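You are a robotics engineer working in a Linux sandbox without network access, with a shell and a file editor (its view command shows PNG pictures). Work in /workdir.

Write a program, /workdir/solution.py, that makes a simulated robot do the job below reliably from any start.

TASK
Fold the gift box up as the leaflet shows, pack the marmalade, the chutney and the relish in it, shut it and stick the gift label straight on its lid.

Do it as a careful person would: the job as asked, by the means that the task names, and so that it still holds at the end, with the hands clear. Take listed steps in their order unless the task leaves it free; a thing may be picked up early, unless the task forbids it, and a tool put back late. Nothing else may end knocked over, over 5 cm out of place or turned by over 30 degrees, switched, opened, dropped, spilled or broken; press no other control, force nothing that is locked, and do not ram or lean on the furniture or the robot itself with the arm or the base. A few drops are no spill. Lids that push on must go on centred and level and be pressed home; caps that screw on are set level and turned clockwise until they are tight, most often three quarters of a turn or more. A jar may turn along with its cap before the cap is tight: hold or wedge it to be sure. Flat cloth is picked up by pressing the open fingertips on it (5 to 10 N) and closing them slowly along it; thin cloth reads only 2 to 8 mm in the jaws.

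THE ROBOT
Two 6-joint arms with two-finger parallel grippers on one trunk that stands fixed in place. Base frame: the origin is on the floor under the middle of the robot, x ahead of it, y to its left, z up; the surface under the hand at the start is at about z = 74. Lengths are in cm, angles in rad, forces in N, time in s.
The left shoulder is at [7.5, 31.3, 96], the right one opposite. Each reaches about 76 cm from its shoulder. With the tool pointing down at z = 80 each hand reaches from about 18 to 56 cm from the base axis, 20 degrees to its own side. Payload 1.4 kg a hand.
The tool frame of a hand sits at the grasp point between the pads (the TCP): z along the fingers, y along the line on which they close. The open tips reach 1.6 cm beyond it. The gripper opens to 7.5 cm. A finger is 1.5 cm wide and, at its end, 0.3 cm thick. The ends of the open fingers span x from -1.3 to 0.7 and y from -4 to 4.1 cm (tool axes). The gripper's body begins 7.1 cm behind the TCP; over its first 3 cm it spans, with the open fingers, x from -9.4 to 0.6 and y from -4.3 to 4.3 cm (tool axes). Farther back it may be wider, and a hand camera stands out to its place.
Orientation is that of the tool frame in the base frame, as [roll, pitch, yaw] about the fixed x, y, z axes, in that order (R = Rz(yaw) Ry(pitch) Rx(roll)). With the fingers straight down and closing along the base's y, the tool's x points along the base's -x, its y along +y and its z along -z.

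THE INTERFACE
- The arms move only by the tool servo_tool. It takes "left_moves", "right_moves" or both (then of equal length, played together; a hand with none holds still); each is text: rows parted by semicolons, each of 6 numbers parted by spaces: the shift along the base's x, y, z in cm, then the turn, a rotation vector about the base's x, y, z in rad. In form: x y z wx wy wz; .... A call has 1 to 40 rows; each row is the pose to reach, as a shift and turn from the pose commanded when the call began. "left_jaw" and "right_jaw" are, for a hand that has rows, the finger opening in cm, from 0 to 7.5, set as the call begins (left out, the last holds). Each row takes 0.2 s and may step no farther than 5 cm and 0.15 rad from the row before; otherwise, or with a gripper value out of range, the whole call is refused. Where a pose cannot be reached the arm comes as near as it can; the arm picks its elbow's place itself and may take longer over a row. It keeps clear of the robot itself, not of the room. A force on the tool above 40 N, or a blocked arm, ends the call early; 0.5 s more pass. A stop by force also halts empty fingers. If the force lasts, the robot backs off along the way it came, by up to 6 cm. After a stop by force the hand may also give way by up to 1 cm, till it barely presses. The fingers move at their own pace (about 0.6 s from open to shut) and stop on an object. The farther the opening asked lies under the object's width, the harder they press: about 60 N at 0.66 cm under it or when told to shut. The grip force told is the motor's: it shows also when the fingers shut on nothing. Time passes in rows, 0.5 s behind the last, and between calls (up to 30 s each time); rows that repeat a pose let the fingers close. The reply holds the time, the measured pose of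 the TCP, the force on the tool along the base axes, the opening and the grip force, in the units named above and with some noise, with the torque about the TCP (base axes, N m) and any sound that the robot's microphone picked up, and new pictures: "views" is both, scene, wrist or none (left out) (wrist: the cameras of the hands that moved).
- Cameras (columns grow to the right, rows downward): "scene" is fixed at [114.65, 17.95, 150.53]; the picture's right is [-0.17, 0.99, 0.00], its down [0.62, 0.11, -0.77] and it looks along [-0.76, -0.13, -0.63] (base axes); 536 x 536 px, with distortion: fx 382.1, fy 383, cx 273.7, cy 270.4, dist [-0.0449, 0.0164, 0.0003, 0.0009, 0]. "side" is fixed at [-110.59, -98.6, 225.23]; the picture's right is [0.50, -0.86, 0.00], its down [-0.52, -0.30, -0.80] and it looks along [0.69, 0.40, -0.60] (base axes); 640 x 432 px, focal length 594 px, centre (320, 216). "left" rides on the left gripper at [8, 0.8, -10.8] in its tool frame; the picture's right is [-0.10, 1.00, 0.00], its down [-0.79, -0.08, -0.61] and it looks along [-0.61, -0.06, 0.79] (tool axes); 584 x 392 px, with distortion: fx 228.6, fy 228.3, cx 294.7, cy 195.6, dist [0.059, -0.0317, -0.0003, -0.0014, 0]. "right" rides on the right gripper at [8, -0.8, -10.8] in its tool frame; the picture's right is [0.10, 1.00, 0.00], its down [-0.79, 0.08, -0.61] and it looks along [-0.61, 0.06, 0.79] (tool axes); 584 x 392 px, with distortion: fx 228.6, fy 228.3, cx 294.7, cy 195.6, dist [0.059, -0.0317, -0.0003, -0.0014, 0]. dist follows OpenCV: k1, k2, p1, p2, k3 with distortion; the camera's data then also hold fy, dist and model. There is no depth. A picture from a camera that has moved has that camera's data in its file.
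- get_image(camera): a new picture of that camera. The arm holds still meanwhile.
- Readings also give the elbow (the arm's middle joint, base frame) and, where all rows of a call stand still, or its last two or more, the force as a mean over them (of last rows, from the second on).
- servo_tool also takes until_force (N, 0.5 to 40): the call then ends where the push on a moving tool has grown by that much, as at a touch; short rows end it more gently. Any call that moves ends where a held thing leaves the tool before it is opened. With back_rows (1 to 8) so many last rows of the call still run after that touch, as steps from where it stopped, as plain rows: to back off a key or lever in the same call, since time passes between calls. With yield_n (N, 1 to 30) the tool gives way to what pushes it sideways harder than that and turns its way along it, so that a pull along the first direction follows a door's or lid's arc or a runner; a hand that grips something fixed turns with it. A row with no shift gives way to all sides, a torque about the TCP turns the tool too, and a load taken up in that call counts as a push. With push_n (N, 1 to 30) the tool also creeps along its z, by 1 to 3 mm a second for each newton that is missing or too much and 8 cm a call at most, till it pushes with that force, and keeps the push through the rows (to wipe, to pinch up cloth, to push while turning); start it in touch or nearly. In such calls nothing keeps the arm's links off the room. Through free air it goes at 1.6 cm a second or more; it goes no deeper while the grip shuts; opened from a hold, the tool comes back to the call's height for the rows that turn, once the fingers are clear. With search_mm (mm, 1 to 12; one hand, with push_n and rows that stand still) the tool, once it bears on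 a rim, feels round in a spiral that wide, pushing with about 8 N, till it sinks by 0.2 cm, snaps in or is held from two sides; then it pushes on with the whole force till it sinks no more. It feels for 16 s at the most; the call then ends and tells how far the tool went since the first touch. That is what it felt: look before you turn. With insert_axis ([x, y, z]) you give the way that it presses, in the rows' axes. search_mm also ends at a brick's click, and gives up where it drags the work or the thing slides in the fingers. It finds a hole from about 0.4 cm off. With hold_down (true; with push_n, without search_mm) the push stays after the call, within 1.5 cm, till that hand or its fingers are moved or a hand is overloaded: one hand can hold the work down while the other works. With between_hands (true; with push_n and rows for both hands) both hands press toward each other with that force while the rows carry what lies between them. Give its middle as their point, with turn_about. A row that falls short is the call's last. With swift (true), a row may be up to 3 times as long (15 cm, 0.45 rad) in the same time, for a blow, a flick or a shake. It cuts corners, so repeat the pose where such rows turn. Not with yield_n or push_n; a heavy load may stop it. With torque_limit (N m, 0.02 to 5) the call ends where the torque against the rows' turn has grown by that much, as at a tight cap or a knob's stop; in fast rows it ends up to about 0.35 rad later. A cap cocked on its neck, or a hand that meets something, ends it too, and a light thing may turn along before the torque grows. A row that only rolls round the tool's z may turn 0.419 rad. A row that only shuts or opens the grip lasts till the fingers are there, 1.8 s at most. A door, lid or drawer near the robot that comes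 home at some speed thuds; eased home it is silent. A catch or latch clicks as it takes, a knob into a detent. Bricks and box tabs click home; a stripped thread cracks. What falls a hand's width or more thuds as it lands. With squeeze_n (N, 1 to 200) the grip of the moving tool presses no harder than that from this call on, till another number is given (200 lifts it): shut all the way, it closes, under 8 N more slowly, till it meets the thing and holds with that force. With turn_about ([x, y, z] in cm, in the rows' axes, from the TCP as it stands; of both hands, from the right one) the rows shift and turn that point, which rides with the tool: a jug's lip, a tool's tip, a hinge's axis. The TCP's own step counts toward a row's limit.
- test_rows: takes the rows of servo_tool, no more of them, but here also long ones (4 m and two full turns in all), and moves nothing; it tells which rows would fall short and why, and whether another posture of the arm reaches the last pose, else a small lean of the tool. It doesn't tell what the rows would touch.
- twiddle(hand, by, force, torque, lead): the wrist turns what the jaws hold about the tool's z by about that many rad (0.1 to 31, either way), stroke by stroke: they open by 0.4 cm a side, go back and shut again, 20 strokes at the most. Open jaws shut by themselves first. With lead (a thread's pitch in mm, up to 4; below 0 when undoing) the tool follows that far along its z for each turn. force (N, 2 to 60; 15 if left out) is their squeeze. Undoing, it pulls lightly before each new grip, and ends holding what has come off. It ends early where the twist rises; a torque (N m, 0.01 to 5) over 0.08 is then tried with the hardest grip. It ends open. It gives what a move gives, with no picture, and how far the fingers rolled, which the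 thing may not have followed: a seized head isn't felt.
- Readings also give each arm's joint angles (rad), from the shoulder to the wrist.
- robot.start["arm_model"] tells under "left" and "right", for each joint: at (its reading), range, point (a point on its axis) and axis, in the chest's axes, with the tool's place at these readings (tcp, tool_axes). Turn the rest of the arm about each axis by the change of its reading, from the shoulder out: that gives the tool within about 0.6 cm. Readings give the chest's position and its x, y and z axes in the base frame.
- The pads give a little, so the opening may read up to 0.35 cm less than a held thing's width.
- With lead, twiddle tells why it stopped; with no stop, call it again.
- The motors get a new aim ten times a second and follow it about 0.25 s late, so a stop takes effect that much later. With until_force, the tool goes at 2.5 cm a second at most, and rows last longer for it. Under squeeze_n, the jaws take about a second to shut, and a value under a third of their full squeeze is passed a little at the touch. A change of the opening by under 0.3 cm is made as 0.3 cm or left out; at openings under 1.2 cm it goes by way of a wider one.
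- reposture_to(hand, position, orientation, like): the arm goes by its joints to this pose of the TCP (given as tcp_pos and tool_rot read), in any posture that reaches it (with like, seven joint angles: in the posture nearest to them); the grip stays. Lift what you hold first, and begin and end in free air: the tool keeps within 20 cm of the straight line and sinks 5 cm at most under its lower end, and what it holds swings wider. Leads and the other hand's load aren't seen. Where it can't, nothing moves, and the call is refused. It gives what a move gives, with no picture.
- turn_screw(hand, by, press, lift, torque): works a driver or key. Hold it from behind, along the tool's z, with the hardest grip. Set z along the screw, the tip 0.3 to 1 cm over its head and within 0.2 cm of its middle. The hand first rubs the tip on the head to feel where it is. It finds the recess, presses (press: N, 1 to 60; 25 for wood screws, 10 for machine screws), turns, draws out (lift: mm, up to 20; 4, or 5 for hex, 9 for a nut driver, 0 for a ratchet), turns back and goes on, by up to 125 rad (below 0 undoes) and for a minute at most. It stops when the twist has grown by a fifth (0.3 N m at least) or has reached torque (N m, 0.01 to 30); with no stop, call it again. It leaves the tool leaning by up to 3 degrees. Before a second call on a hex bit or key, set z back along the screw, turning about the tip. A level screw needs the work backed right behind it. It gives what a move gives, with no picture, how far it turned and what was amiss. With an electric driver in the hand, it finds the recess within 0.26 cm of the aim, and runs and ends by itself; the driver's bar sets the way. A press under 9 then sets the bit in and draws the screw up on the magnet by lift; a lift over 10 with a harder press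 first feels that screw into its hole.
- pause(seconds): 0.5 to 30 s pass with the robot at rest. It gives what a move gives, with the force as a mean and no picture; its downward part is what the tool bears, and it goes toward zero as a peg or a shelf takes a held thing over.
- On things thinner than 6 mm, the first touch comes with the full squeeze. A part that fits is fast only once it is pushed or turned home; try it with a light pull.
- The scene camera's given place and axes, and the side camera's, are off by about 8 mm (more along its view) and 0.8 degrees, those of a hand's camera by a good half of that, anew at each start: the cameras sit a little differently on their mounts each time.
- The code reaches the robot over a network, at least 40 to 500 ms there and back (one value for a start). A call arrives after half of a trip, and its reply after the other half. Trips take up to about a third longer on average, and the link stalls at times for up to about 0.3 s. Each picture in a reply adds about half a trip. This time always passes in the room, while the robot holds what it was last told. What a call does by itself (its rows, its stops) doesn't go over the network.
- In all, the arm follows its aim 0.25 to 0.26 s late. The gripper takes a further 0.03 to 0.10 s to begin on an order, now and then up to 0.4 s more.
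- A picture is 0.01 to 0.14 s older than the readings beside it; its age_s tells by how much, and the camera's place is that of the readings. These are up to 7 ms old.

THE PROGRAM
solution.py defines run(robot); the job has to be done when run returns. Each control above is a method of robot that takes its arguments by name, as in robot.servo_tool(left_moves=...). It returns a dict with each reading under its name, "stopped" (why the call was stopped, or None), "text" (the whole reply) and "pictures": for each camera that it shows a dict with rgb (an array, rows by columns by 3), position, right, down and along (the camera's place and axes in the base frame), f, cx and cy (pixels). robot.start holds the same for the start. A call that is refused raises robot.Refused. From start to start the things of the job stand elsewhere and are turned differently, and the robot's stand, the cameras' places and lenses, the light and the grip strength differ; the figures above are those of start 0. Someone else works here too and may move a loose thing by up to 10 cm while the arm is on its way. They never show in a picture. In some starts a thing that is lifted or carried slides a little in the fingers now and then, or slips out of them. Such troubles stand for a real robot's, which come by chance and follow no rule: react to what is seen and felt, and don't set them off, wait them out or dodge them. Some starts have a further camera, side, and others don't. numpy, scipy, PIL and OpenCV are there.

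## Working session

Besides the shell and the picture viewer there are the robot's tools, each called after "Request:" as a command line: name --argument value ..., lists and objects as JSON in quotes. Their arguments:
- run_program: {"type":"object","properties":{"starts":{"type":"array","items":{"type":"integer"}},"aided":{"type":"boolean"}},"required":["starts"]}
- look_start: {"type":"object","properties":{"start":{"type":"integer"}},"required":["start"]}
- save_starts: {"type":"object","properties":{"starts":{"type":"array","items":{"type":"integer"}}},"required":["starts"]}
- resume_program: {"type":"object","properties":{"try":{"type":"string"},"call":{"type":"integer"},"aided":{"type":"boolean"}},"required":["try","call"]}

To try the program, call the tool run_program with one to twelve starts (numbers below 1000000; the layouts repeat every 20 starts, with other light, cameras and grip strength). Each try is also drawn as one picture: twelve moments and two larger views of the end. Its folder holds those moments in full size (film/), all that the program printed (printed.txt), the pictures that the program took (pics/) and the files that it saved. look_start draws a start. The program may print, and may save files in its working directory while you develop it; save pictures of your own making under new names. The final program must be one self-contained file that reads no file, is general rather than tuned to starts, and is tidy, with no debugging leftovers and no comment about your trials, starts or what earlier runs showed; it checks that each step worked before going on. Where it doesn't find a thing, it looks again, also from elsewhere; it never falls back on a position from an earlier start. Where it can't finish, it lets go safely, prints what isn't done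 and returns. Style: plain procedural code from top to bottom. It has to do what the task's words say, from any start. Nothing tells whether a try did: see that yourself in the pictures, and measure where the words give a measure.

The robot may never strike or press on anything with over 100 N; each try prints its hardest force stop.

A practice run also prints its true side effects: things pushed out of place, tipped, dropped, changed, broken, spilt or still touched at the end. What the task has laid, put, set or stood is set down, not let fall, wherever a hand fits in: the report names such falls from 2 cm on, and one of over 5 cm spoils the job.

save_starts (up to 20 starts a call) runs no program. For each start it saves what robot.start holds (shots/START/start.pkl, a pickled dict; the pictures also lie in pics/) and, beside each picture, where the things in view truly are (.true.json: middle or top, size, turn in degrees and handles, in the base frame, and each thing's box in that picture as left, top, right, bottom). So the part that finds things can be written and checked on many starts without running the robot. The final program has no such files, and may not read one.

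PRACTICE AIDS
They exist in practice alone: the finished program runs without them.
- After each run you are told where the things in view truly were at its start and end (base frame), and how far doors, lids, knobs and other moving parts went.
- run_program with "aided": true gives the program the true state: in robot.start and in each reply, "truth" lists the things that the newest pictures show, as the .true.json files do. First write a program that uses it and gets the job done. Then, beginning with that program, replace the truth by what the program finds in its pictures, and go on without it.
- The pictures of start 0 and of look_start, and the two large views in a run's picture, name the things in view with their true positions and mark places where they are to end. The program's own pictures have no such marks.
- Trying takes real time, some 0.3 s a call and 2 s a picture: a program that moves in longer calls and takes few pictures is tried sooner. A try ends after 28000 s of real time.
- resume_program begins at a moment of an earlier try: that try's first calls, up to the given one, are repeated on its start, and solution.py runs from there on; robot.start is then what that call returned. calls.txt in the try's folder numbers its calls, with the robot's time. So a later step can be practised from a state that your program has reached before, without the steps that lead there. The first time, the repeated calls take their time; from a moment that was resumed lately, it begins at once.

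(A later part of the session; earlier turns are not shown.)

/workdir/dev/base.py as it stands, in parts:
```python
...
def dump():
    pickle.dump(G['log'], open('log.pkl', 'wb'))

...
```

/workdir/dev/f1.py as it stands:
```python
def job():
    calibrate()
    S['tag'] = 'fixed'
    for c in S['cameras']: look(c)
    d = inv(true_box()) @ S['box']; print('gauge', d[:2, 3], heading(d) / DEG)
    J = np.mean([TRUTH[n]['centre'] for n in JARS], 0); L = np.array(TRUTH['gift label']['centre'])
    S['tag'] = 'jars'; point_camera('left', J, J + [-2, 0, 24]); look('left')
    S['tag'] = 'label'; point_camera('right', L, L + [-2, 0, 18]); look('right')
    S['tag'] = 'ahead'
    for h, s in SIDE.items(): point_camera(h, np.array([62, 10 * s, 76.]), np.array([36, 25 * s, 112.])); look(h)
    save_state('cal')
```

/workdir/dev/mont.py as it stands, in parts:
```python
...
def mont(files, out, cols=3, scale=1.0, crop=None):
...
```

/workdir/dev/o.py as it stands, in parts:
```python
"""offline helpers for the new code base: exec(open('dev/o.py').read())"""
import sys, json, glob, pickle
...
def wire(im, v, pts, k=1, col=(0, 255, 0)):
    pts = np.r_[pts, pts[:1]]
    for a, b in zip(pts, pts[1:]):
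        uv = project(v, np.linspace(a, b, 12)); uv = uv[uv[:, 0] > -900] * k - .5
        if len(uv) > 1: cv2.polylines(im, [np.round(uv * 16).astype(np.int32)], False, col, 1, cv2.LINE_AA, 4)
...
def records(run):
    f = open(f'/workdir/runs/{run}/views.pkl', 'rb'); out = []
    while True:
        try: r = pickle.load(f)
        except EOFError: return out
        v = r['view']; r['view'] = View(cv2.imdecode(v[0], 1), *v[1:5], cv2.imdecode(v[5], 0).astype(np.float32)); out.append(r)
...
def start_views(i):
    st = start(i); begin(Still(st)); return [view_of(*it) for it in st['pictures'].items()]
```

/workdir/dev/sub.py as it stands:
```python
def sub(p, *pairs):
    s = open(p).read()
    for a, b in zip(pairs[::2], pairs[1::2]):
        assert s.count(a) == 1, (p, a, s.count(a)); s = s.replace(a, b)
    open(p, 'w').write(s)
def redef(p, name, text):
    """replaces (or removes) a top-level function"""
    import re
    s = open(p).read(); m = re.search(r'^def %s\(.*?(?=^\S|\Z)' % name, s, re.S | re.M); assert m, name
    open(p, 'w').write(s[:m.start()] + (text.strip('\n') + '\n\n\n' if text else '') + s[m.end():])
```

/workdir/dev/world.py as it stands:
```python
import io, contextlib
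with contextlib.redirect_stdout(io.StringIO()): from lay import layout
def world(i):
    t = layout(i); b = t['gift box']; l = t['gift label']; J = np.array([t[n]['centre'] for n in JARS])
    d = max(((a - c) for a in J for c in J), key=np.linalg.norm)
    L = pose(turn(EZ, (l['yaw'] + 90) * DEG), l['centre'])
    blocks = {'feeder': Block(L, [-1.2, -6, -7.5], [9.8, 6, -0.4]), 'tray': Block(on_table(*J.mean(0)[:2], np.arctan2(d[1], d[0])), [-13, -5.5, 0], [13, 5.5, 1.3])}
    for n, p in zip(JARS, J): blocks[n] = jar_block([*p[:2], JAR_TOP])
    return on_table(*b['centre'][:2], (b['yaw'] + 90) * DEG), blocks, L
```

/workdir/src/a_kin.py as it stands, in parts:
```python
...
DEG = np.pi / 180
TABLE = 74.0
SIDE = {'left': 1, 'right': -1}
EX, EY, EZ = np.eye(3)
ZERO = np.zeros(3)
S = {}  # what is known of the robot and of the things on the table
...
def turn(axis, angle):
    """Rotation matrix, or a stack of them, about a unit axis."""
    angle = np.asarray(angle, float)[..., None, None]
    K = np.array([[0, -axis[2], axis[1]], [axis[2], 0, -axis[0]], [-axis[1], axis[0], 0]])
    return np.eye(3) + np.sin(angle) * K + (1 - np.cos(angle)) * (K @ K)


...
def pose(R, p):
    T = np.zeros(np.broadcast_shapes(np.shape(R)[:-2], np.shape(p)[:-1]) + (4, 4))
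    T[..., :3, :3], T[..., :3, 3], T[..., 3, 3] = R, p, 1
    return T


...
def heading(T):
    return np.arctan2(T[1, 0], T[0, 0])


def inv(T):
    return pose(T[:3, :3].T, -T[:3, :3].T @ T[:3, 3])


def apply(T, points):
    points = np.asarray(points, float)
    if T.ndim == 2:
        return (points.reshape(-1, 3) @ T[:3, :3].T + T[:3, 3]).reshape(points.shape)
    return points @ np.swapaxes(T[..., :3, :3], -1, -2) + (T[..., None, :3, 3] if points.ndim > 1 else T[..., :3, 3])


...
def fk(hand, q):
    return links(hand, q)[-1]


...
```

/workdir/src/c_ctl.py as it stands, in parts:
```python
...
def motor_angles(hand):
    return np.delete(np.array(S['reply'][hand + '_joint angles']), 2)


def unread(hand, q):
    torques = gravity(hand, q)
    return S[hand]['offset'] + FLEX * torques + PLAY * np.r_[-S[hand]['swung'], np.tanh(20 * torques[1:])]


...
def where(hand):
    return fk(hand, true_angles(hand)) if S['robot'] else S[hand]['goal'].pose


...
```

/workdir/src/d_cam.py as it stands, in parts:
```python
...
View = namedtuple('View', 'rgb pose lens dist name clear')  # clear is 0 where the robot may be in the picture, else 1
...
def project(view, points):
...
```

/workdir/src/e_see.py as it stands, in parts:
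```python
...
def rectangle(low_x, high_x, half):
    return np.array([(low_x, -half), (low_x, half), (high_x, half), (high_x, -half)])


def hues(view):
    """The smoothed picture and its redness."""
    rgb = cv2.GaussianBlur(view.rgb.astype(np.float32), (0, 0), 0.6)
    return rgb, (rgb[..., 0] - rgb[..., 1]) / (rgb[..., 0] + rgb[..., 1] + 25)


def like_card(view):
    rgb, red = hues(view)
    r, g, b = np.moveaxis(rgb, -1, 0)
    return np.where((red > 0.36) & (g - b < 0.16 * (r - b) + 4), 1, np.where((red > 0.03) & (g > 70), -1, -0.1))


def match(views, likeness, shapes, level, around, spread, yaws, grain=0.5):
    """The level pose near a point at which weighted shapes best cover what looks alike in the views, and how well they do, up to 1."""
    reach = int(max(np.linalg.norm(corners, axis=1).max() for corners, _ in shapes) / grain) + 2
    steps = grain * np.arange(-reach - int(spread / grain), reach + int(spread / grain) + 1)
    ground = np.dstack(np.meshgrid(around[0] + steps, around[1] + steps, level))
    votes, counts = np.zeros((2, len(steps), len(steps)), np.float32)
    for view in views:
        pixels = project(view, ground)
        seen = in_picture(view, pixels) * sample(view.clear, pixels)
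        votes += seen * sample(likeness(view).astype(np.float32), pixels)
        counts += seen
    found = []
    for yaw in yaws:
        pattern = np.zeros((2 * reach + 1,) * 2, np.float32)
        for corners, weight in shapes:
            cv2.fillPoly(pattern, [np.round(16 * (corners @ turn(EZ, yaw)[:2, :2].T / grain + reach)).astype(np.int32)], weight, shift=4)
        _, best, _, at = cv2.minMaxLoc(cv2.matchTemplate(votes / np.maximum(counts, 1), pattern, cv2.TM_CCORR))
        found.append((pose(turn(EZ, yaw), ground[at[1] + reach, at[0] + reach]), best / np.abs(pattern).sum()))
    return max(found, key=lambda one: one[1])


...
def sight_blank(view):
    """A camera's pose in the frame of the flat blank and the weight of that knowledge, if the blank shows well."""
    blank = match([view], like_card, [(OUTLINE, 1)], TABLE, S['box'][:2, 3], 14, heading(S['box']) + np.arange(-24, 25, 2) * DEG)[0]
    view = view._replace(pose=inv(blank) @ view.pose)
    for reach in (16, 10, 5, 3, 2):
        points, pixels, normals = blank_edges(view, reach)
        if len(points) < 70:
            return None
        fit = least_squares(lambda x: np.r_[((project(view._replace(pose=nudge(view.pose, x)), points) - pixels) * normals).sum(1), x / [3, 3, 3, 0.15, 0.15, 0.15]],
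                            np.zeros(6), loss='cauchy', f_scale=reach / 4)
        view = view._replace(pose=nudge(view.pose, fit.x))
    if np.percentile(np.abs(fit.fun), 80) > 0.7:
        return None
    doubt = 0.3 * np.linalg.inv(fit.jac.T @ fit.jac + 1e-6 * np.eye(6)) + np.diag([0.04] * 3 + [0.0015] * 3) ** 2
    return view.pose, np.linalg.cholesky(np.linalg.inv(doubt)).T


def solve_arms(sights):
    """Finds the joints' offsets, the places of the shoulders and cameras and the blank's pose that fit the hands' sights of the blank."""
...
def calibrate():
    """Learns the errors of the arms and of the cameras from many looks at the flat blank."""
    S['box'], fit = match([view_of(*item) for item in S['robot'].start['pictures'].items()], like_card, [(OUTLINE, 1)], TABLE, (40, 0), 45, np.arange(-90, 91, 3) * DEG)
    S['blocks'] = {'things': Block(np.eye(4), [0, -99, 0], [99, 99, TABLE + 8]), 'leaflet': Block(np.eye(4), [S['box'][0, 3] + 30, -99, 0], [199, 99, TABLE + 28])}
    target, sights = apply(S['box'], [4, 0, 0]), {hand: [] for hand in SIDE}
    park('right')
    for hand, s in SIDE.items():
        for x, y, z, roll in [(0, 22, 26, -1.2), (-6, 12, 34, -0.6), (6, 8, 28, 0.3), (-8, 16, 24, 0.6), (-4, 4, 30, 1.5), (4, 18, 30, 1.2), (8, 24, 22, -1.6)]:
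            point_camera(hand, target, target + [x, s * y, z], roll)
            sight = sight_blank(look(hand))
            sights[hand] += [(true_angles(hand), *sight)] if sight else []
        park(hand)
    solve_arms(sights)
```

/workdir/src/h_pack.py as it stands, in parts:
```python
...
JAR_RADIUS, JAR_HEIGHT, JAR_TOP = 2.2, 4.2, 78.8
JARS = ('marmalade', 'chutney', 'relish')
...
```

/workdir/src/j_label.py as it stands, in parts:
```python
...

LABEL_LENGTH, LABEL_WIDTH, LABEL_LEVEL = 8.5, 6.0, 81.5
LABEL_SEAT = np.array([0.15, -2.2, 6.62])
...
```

View /workdir/v/a.png

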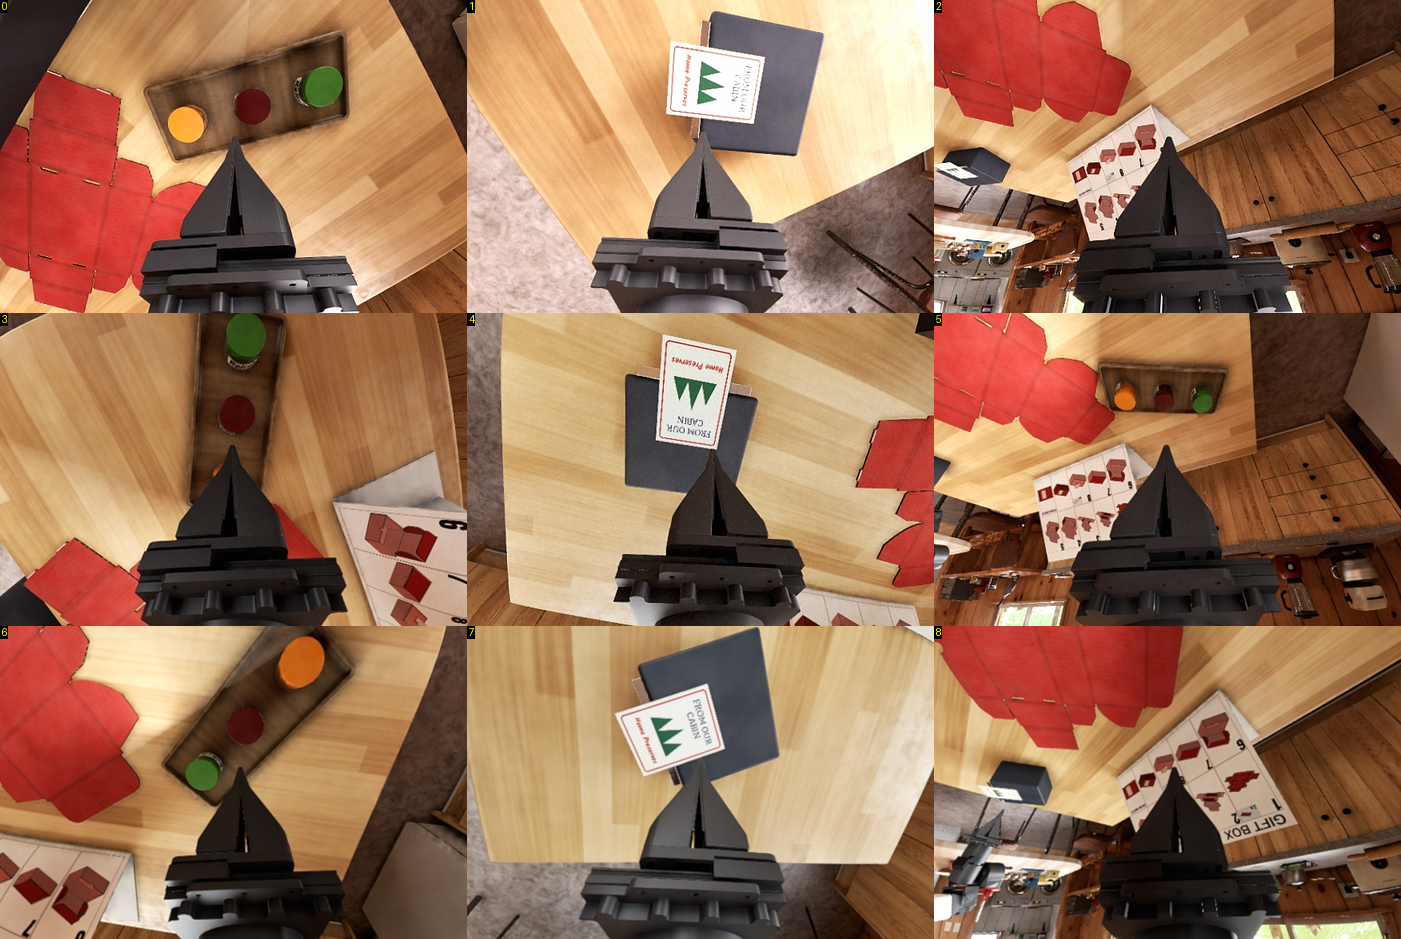

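```bash
cd /workdir && python3 - <<'E'
exec(open('dev/sub.py').read())
p='src/e_see.py'
redef(p,'like_card','''
def likeness(view, thing):
    """How much each pixel has the colour of a thing, from -1 to 1."""
    rgb, red = hues(view)
    r, g, b = np.moveaxis(rgb, -1, 0)
    pale = (b + 10) / (g + 10)
    tests = {'card': [np.where((red > 0.36) & (g - b < 0.16 * (r - b) + 4), 1, np.where((red > 0.03) & (g > 70), -1, -0.1))],
             'tray': [(150 - r) / 40, (r - b - 15) / 10],
             'marmalade': [(r - b - 100) / 30, (g - b - 30) / 20],
             'chutney': [(red - 0.16) / 0.08, (0.25 * (r - b) - g + b) / 6],
             'relish': [(g - r) / 15],
             'label': [(pale - 0.87) / 0.05, (g - 150) / 30],
             'feeder': [np.clip((pale - 0.82) / 0.08, 0, 1) * (g - 140) / 40],
             'leaflet': [(pale - 0.81) / 0.07, (g - 80) / 20]}
    return np.clip(np.min(tests[thing], 0), -1, 1).astype(np.float32)
''')
sub(p,"def match(views, likeness, shapes,","def match(views, thing, shapes,","likeness(view).astype(np.float32)","likeness(view, thing)","best cover what looks alike in the views","best cover a thing's colour in the views",
 "match([view], like_card,","match([view], 'card',", "items()], like_card,", "items()], 'card',",
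 "def hues(view):", "def disc(radius, middle=(0, 0)):\n    return radius * turn(EZ, np.arange(0, 360, 10) * DEG)[:, :2, 0] + middle\n\n\ndef hull(points):\n    return cv2.convexHull(np.float32(points[:, :2]), clockwise=True)[:, 0].astype(float)\n\n\ndef hues(view):")
open('src/f_things.py','w').write('''# ---------------------------------------------------------------- the things round the box

def find_leaflet(views):
    shapes = [(rectangle(-2.5, 1.5, 24), -1), (rectangle(0, 2.5, 21), 1)]
    return match(views, 'leaflet', shapes, TABLE, S['box'][:2, 3] + [40, 0], 35, np.arange(-45, 46, 2) * DEG)


def find_tray(views):
    shapes = [(rectangle(-16, 16, 8.5), -1), (rectangle(-13, 13, 5.5), 1), (rectangle(-10, 10, 2), 0)]
    return match(views, 'tray', shapes, TABLE + 0.8, (45, 0), 70, np.arange(0, 180, 3) * DEG)


def find_feeder(views):
    shapes = [(rectangle(-1, 9.5, 5.8), -0.6), (LABEL, 1)]
    return match(views, 'feeder', shapes, LABEL_LEVEL, (45, 0), 75, np.arange(0, 360, 6) * DEG)


def find_jar(views, name, around, spread):
    """The lid must have the jar's colour, and what lies round the jar must not."""
    foot = np.r_[around, JAR_TOP - JAR_HEIGHT]
    leans = [(view.pose[:2, 3] - around) * JAR_HEIGHT / (view.pose[2, 3] - foot[2]) for view in views]
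    shapes = [(disc(3.4), -1), (hull(np.r_[disc(JAR_RADIUS), disc(2, np.mean(leans, 0))]), 0), (disc(JAR_RADIUS), 1)]
    return match(views, name, shapes, JAR_TOP, around, spread, [0], 0.1)


def find_label(views, near):
    shapes = [(LABEL + 0.6 * np.sign(LABEL), -1), (LABEL, 1), (LABEL - 0.9 * np.sign(LABEL), 0)]
    return match(views, 'label', shapes, near[2, 3], near[:2, 3], 2, heading(near) + np.arange(-10, 10.1, 0.5) * DEG, 0.05)


''')
sub('src/j_label.py', "LABEL_LENGTH, LABEL_WIDTH, LABEL_LEVEL = 8.5, 6.0, 81.5", "LABEL, LABEL_LEVEL = rectangle(-4.25, 4.25, 3), 81.5")
s=open('dev/o.py').read()+'''def calibrated(i):
    """run 098's views with the poses of the present calibration"""
    start_views(i); R = records(f'098_start{i}'); S['box'] = R[0]['box']; ss = {h: [] for h in SIDE}; last = {h: motor_angles(h) for h in SIDE}; out = []
    for r in R:
        h = r['view'].name
        if h in SIDE:
            q = r['q'][h]; S[h]['swung'] = np.sign(q[0] - last[h][0]); last[h] = q; r['t'] = q + unread(h, q); g = not r['tag'] and sight_blank(r['view'])
            if g: ss[h].append((r['t'], *g))
    solve_arms(ss)
    for r in R:
        v = r['view']; h = v.name
        out.append((r['tag'], tuple(v._replace(pose=fk(h, r['t'] + S[h]['offset']) @ S[h]['mount'] if h in SIDE else S['box'] @ sight_blank(v)[0]))))
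    return out
'''
open('dev/o.py','w').write(s)
E
./mk dev/f1.py; cat > dev/t5.py <<'E'
exec(open('dev/o.py').read()); exec(open('dev/world.py').read())
import os, time
if not os.path.exists('dev/cv.pkl'): pickle.dump({i: calibrated(i) for i in (0,2,4,12,15,19)}, open('dev/cv.pkl', 'wb'))
CV = pickle.load(open('dev/cv.pkl', 'rb')); ims = []
def err(T, f, W, m=360): d = inv(W) @ T; return '%4.1f %4.1f %4.1f (%.2f)' % (*d[:2, 3], (heading(d) / DEG + m / 2) % m - m / 2, f)
for i in range(20):
    vs = start_views(i); B, blocks, L = world(i); S['box'] = B
    if i in CV: vs = [View(*v) for t, v in CV[i] if t in (None, 'fixed')]; by = {t: View(*v) for t, v in CV[i]}
    else: vs = [v._replace(pose=B @ g[0]) for v in vs for g in [sight_blank(v)] if g]
    T, f = find_leaflet(vs); tr = find_tray(vs); fd = find_feeder(vs)
    js = [find_jar(vs, n, tr[0][:2, 3], 14) for n in JARS]
    print('%2d' % i, 'leaf %.1f %5.1f %3.0f (%.2f)' % (*T[:2, 3], heading(T) / DEG, f), 'tray', err(*tr, blocks['tray'].pose, 180), 'feed', err(*fd, L), *['%.1f(%.2f)' % (np.linalg.norm((j[0] - blocks[n].pose)[:2, 3]), j[1]) for n, j in zip(JARS, js)])
    if i in CV: print('     label', err(*find_label([by['label']], fd[0]), L), *[err(*find_jar([by['jars']], n, j[0][:2, 3], 12), blocks[n].pose) for n, j in zip(JARS, js)])
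    v = next(v for v in vs if v.name == 'side'); im = v.rgb.copy(); wire(im, v, apply(T @ pose(turn(EY, 25 * DEG), ZERO), [[0, -21, 0], [0, 21, 0], [0, 21, 29.7], [0, -21, 29.7]]))
    c = project(v, T[:3, 3] + [5, 0, 12]).astype(int); ims.append(np.array(Image.fromarray(im).crop((c[0] - 130, c[1] - 110, c[0] + 130, c[1] + 110))))
mont(ims, 'v/a.png', 7, .7)
E
OMP_NUM_THREADS=1 python3 -c "exec(open('dev/t5.py').read())" | grep -v ^cal
```

```text
 0 leaf 65.9 -13.1 -11 (0.80) tray -0.3  0.3 -1.6 (0.52) feed -0.5  0.2 -3.0 (0.86) 0.4(0.27) 0.9(0.60) 0.5(0.77)
     label  0.0  0.1  0.0 (0.82)  0.2 -0.5  0.0 (0.56)  0.0 -0.2  0.0 (0.88)  0.0 -0.2  0.0 (0.77)
 1 leaf 66.5 -11.8  -3 (0.84) tray -0.6 -0.4  0.7 (0.65) feed -0.0  0.2  1.0 (0.72) 0.6(0.80) 0.6(0.85) 0.5(0.91)
 2 leaf 58.9 -18.2  -1 (0.83) tray  0.1 -0.4  0.3 (0.65) feed -0.2  0.3  2.0 (0.86) 0.2(0.67) 0.3(0.75) 0.8(0.74)
     label  0.1  0.1  0.5 (0.90) -0.2  0.2  0.0 (0.86) -0.4  0.0  0.0 (0.90) -0.4 -0.2  0.0 (0.94)
 3 leaf 65.3  -5.9  13 (0.72) tray  0.7 -0.3 -5.0 (0.50) feed -0.2  0.4  0.0 (0.73) 0.4(0.57) 0.4(0.84) 0.6(0.81)
 4 leaf 60.8 -21.2  -1 (0.82) tray  0.2 -0.5  2.4 (0.67) feed -0.6  0.3  1.0 (0.87) 0.4(0.75) 0.3(0.81) 0.1(0.86)
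     label -0.1  0.2  0.5 (0.83) -0.1 -0.4  0.0 (0.92) -0.1  0.0  0.0 (0.85) -0.2  0.2  0.0 (0.92)
 5 leaf 70.3   9.0   9 (0.89) tray  0.3 -0.2  0.5 (0.70) feed -0.4  0.1  6.0 (0.83) 0.2(0.73) 0.2(0.81) 0.3(0.83)
 6 leaf 74.3  -2.1  19 (0.87) tray  0.2  0.5 -1.0 (0.75) feed -0.3  0.2  8.0 (0.81) 0.4(0.78) 0.9(0.86) 0.8(0.86)
 7 leaf 68.6  -6.5  -1 (0.86) tray -0.9 -0.1  0.6 (0.57) feed -0.2  0.3 -4.0 (0.83) 0.3(0.66) 0.4(0.69) 0.1(0.77)
 8 leaf 75.0  -7.3   1 (0.71) tray  0.1  0.6 -1.6 (0.62) feed -0.0  0.6  0.0 (0.86) 0.3(0.66) 0.5(0.64) 0.4(0.75)
 9 leaf 67.3  -3.9  -7 (0.75) tray  0.3 -0.2 -0.3 (0.54) feed -0.3 -0.1  2.0 (0.85) 0.2(0.61) 0.4(0.71) 0.4(0.80)
10 leaf 70.4  -3.6   7 (0.83) tray -0.9  0.3 -1.8 (0.50) feed  0.2  0.4  1.0 (0.82) 0.2(0.67) 0.4(0.80) 0.1(0.85)
11 leaf 72.4  -4.3  -3 (0.90) tray  0.2  0.3  2.1 (0.69) feed  0.5  0.3  2.0 (0.87) 0.4(0.74) 0.5(0.79) 0.3(0.84)
12 leaf 61.2   8.0  17 (0.77) tray -0.1 -1.4 -1.6 (0.38) feed  0.4  0.2 -2.0 (0.85) 0.1(0.41) 1.0(0.68) 0.9(0.77)
     label -0.2 -0.1 -1.5 (0.74) -0.2  0.1  0.0 (0.91)  0.1  0.0  0.0 (0.75)  0.1  0.0  0.0 (0.89)
13 leaf 67.8  -9.8 -11 (0.91) tray -0.3  0.2  2.0 (0.58) feed -0.1  0.2  5.0 (0.85) 0.5(0.73) 0.5(0.80) 0.4(0.87)
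14 leaf 63.4  -5.6  -1 (0.81) tray -0.2  0.9 -2.9 (0.64) feed -0.5  0.1  5.0 (0.84) 0.5(0.84) 0.6(0.83) 0.7(0.81)
15 leaf 59.1 -31.3  -9 (0.90) tray  1.2 -0.0 -0.9 (0.55) feed  0.2  0.7 -3.0 (0.83) 0.1(0.80) 0.3(0.79) 0.4(0.76)
     label  0.2 -0.0  0.0 (0.75)  1.5  1.5  0.0 (0.27) -0.1 -0.0  0.0 (0.88) -0.3 -0.4  0.0 (0.75)
16 leaf 62.0 -18.5  -5 (0.54) tray  0.5  0.0 -0.6 (0.58) feed  0.2 -0.0  2.0 (0.87) 0.3(0.77) 0.2(0.71) 0.2(0.75)
17 leaf 76.2 -18.8  -7 (0.32) tray -0.6 -0.2 -0.5 (0.50) feed -0.1  0.4  1.0 (0.82) 0.3(0.61) 0.4(0.71) 0.4(0.75)
18 leaf 70.9 -28.4 -15 (0.83) tray -0.1 -0.1  0.9 (0.72) feed  0.2  0.0  5.0 (0.82) 0.4(0.83) 0.4(0.79) 0.4(0.85)
19 leaf 64.2   2.1   9 (0.78) tray -0.4  1.6 -3.6 (0.50) feed -0.0  0.5 -5.0 (0.87) 0.8(0.58) 1.1(0.73) 0.6(0.78)
     label  0.1  0.1 -1.0 (0.88)  0.2 -0.1  0.0 (0.82) -0.1 -0.1  0.0 (0.89) -0.2  0.0  0.0 (0.93)
```

View /workdir/v/a.png

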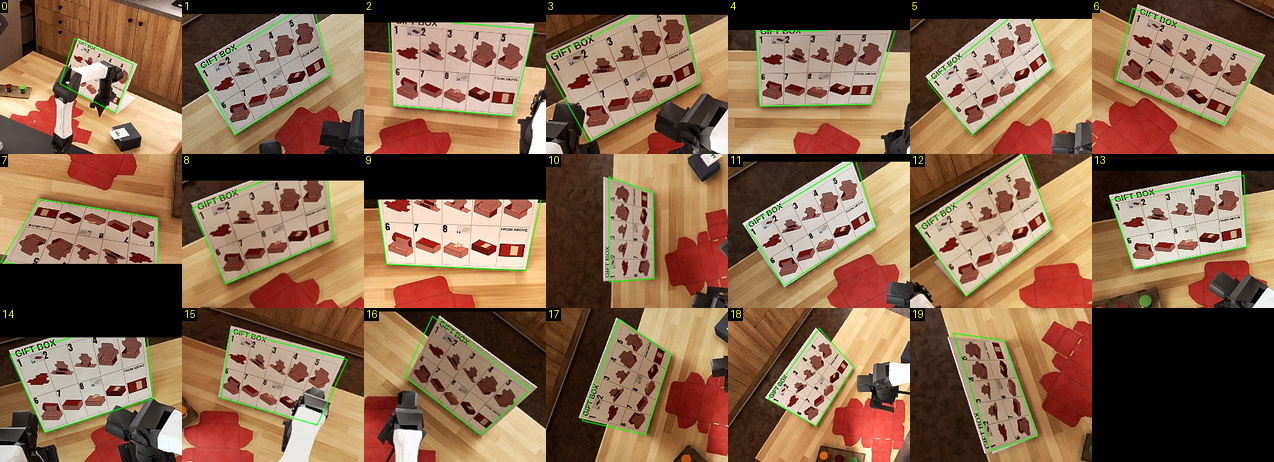

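```bash
cd /workdir; cp dev/t5.py dev/things_test.py; for r in 071 072 085 086 087 088 093; do echo "#$r"; awk '/^def job/{f=1} /^FROM/{f=0} f' runs/${r}_start9/solution.py | tail -n +2 | cut -c1-260; done; grep -v '^ ' runs/071_start9/printed.txt | cut -c1-110 | grep -v top
```

```text
#071
    start_fold('left', 'left inner', [-1, 0, 1]); start_fold('right', 'right inner', [-1, 0, 1])
    sweep_over('left', 'front', [-6, -3, 3], 148); tell('swept', 'front')
    take_up('left', 'tuck', [0, 3, 5.5], CARRY, ON_FLAP); S['folds'].update(back=69, tuck=-10); tell('scooped', 'back', 'lid', 'tuck', 'front')
    slide_box(on_table(38.5, -3.5, 1.5 * DEG)); S['folds'].update(back=52); tell('slid', 'back', 'front')
    for h, s in SIDE.items():
        for n, x in [(h + ' front ear', -8.3), (h + ' back ear', 8.3)]:
            for k in range(3):
                if S['folds'][n] < 74: push_over(h, n, 155, (x, s * 13.3)); tell('pushed', n, 'front', 'back')
    raise_side('left'); tell('raised', 'left outer', 'left top', 'left inner')
#072
    slide_box(on_table(40, -3.5, -1 * DEG)); tell('slid', 'back', 'front')
    raise_side('left'); tell('raised', 'left outer', 'left top', 'left inner')
#085
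    S['folds']['lid'] = 7
    start, forth, back = push_plan('left', 'lid', -50, (21.5, 0), False)
    travel('left', start.pose, start.jaw); move({'left': forth}, pace=0.6); move({'left': back}, spin=0.06, rest=0); note_fold('lid', -50)
    tell('lid', 'lid', 'back', 'front')
    steps = roll_over('left'); show('left')
    for st in steps[1:8]:
        move({'left': [st]}, pace=0.4); show('left')
        if TRUTH['gift box']['tilt'] > 5: look('left'); return
    a, b = steps[7:9]
    for t in (.33, .66, 1): move({'left': [b._replace(pose=between(a.pose, b.pose, t), jaw=(t < 1) * (4.4 - 3.45 * t))]}, pace=0.4)
    show('left')
    set_jaw('left', 1.5); set_jaw('left', 1); show('left')
    move({'left': steps[9:10]}, pace=0.3); show('left')
    set_jaw('left', 2.5); show('left')
    play('left', steps[10:]); show('left')
    S['folds'].update(steps[-1].folds); tell('rolled', 'left outer', 'left top', 'left inner')
#086
    g = S['right']['goal']
    move({'right': [g._replace(force=ZERO), Step(shift(2.5 * EZ) @ g.pose, g.jaw)]}); tell('let go', 'front', 'back')
    raise_side('right'); tell('raised', 'right outer', 'right top', 'right inner')
    roll_over('right'); tell('rolled', 'right outer', 'right top', 'right inner')
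#087
    roll_over('right')
#088
    S['folds']['right outer'] = 33
    move({'right': [Step(shift([-3,0,2]) @ S['right']['goal'].pose, 5.5)]})
    carry_box('left', on_table(41, 7, -5 * DEG)); tell('carried')
    roll_over('right'); tell('rolled', 'right outer', 'right top', 'right inner')
#093
    S['worn'].update(tuck=30, lid=30)
    park('right')
    start, forth, back = push_plan('left', 'lid', 91, (21.5, 0))
    travel('left', start.pose, start.jaw)
    move({'left': forth}, pace=0.5); watch('left', 'tuck'); probe('left')
    for f in (4, 8, 14):
        move({'left': [forth[-1]._replace(force=-f * EZ)]}); watch('left', 'tuck'); probe('left')
    move({'left': [Step(forth[-1].pose), Step(shift(5 * EZ) @ forth[-1].pose)]})
    S['robot'].pause(seconds=10)
    tell('pressed', 'lid', 'tuck')
76 pinched li=14 box 0.1 -0.7 0
86 pinched ri=12 box 0.1 0.5 0
105 swept front=75(78) box 0.4 0.3 -2
131 scooped back=70 lid=9(-0) tuck=-16(-10) box 0.2 -0.1 -1
145 slid  box -1.5 0.9 7
154 pushed back=64(52) front=66(75) lfe=81 box 0.0 0.0 0
165 pushed back=55(64) front=66 lbe=81 box 0.0 0.0 0
176 pushed back=55 front=63(66) rfe=87(82) box 0.0 0.1 0
187 pushed back=52(55) front=63 rbe=85(82) box 0.1 -0.0 0
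TROUBLE the left hand has no room to raise its side
```

```bash
cd /workdir && ls runs/*/k_*.pkl 2>/dev/null | head; for r in 071 072 083 085 086 088 090 091 092; do echo $r $(ls runs/${r}_start9/pics/ | grep -E '(left|right).png' | sed 's/.png//' | tr '\n' ' ' | cut -c1-200); done
```

```text
071 166_left 167_right 181_left 182_right
072 244_left 245_right
083
085
086 340_left 341_right 362_left 363_right
088 367_right
090
091 468_left 469_right
092
```

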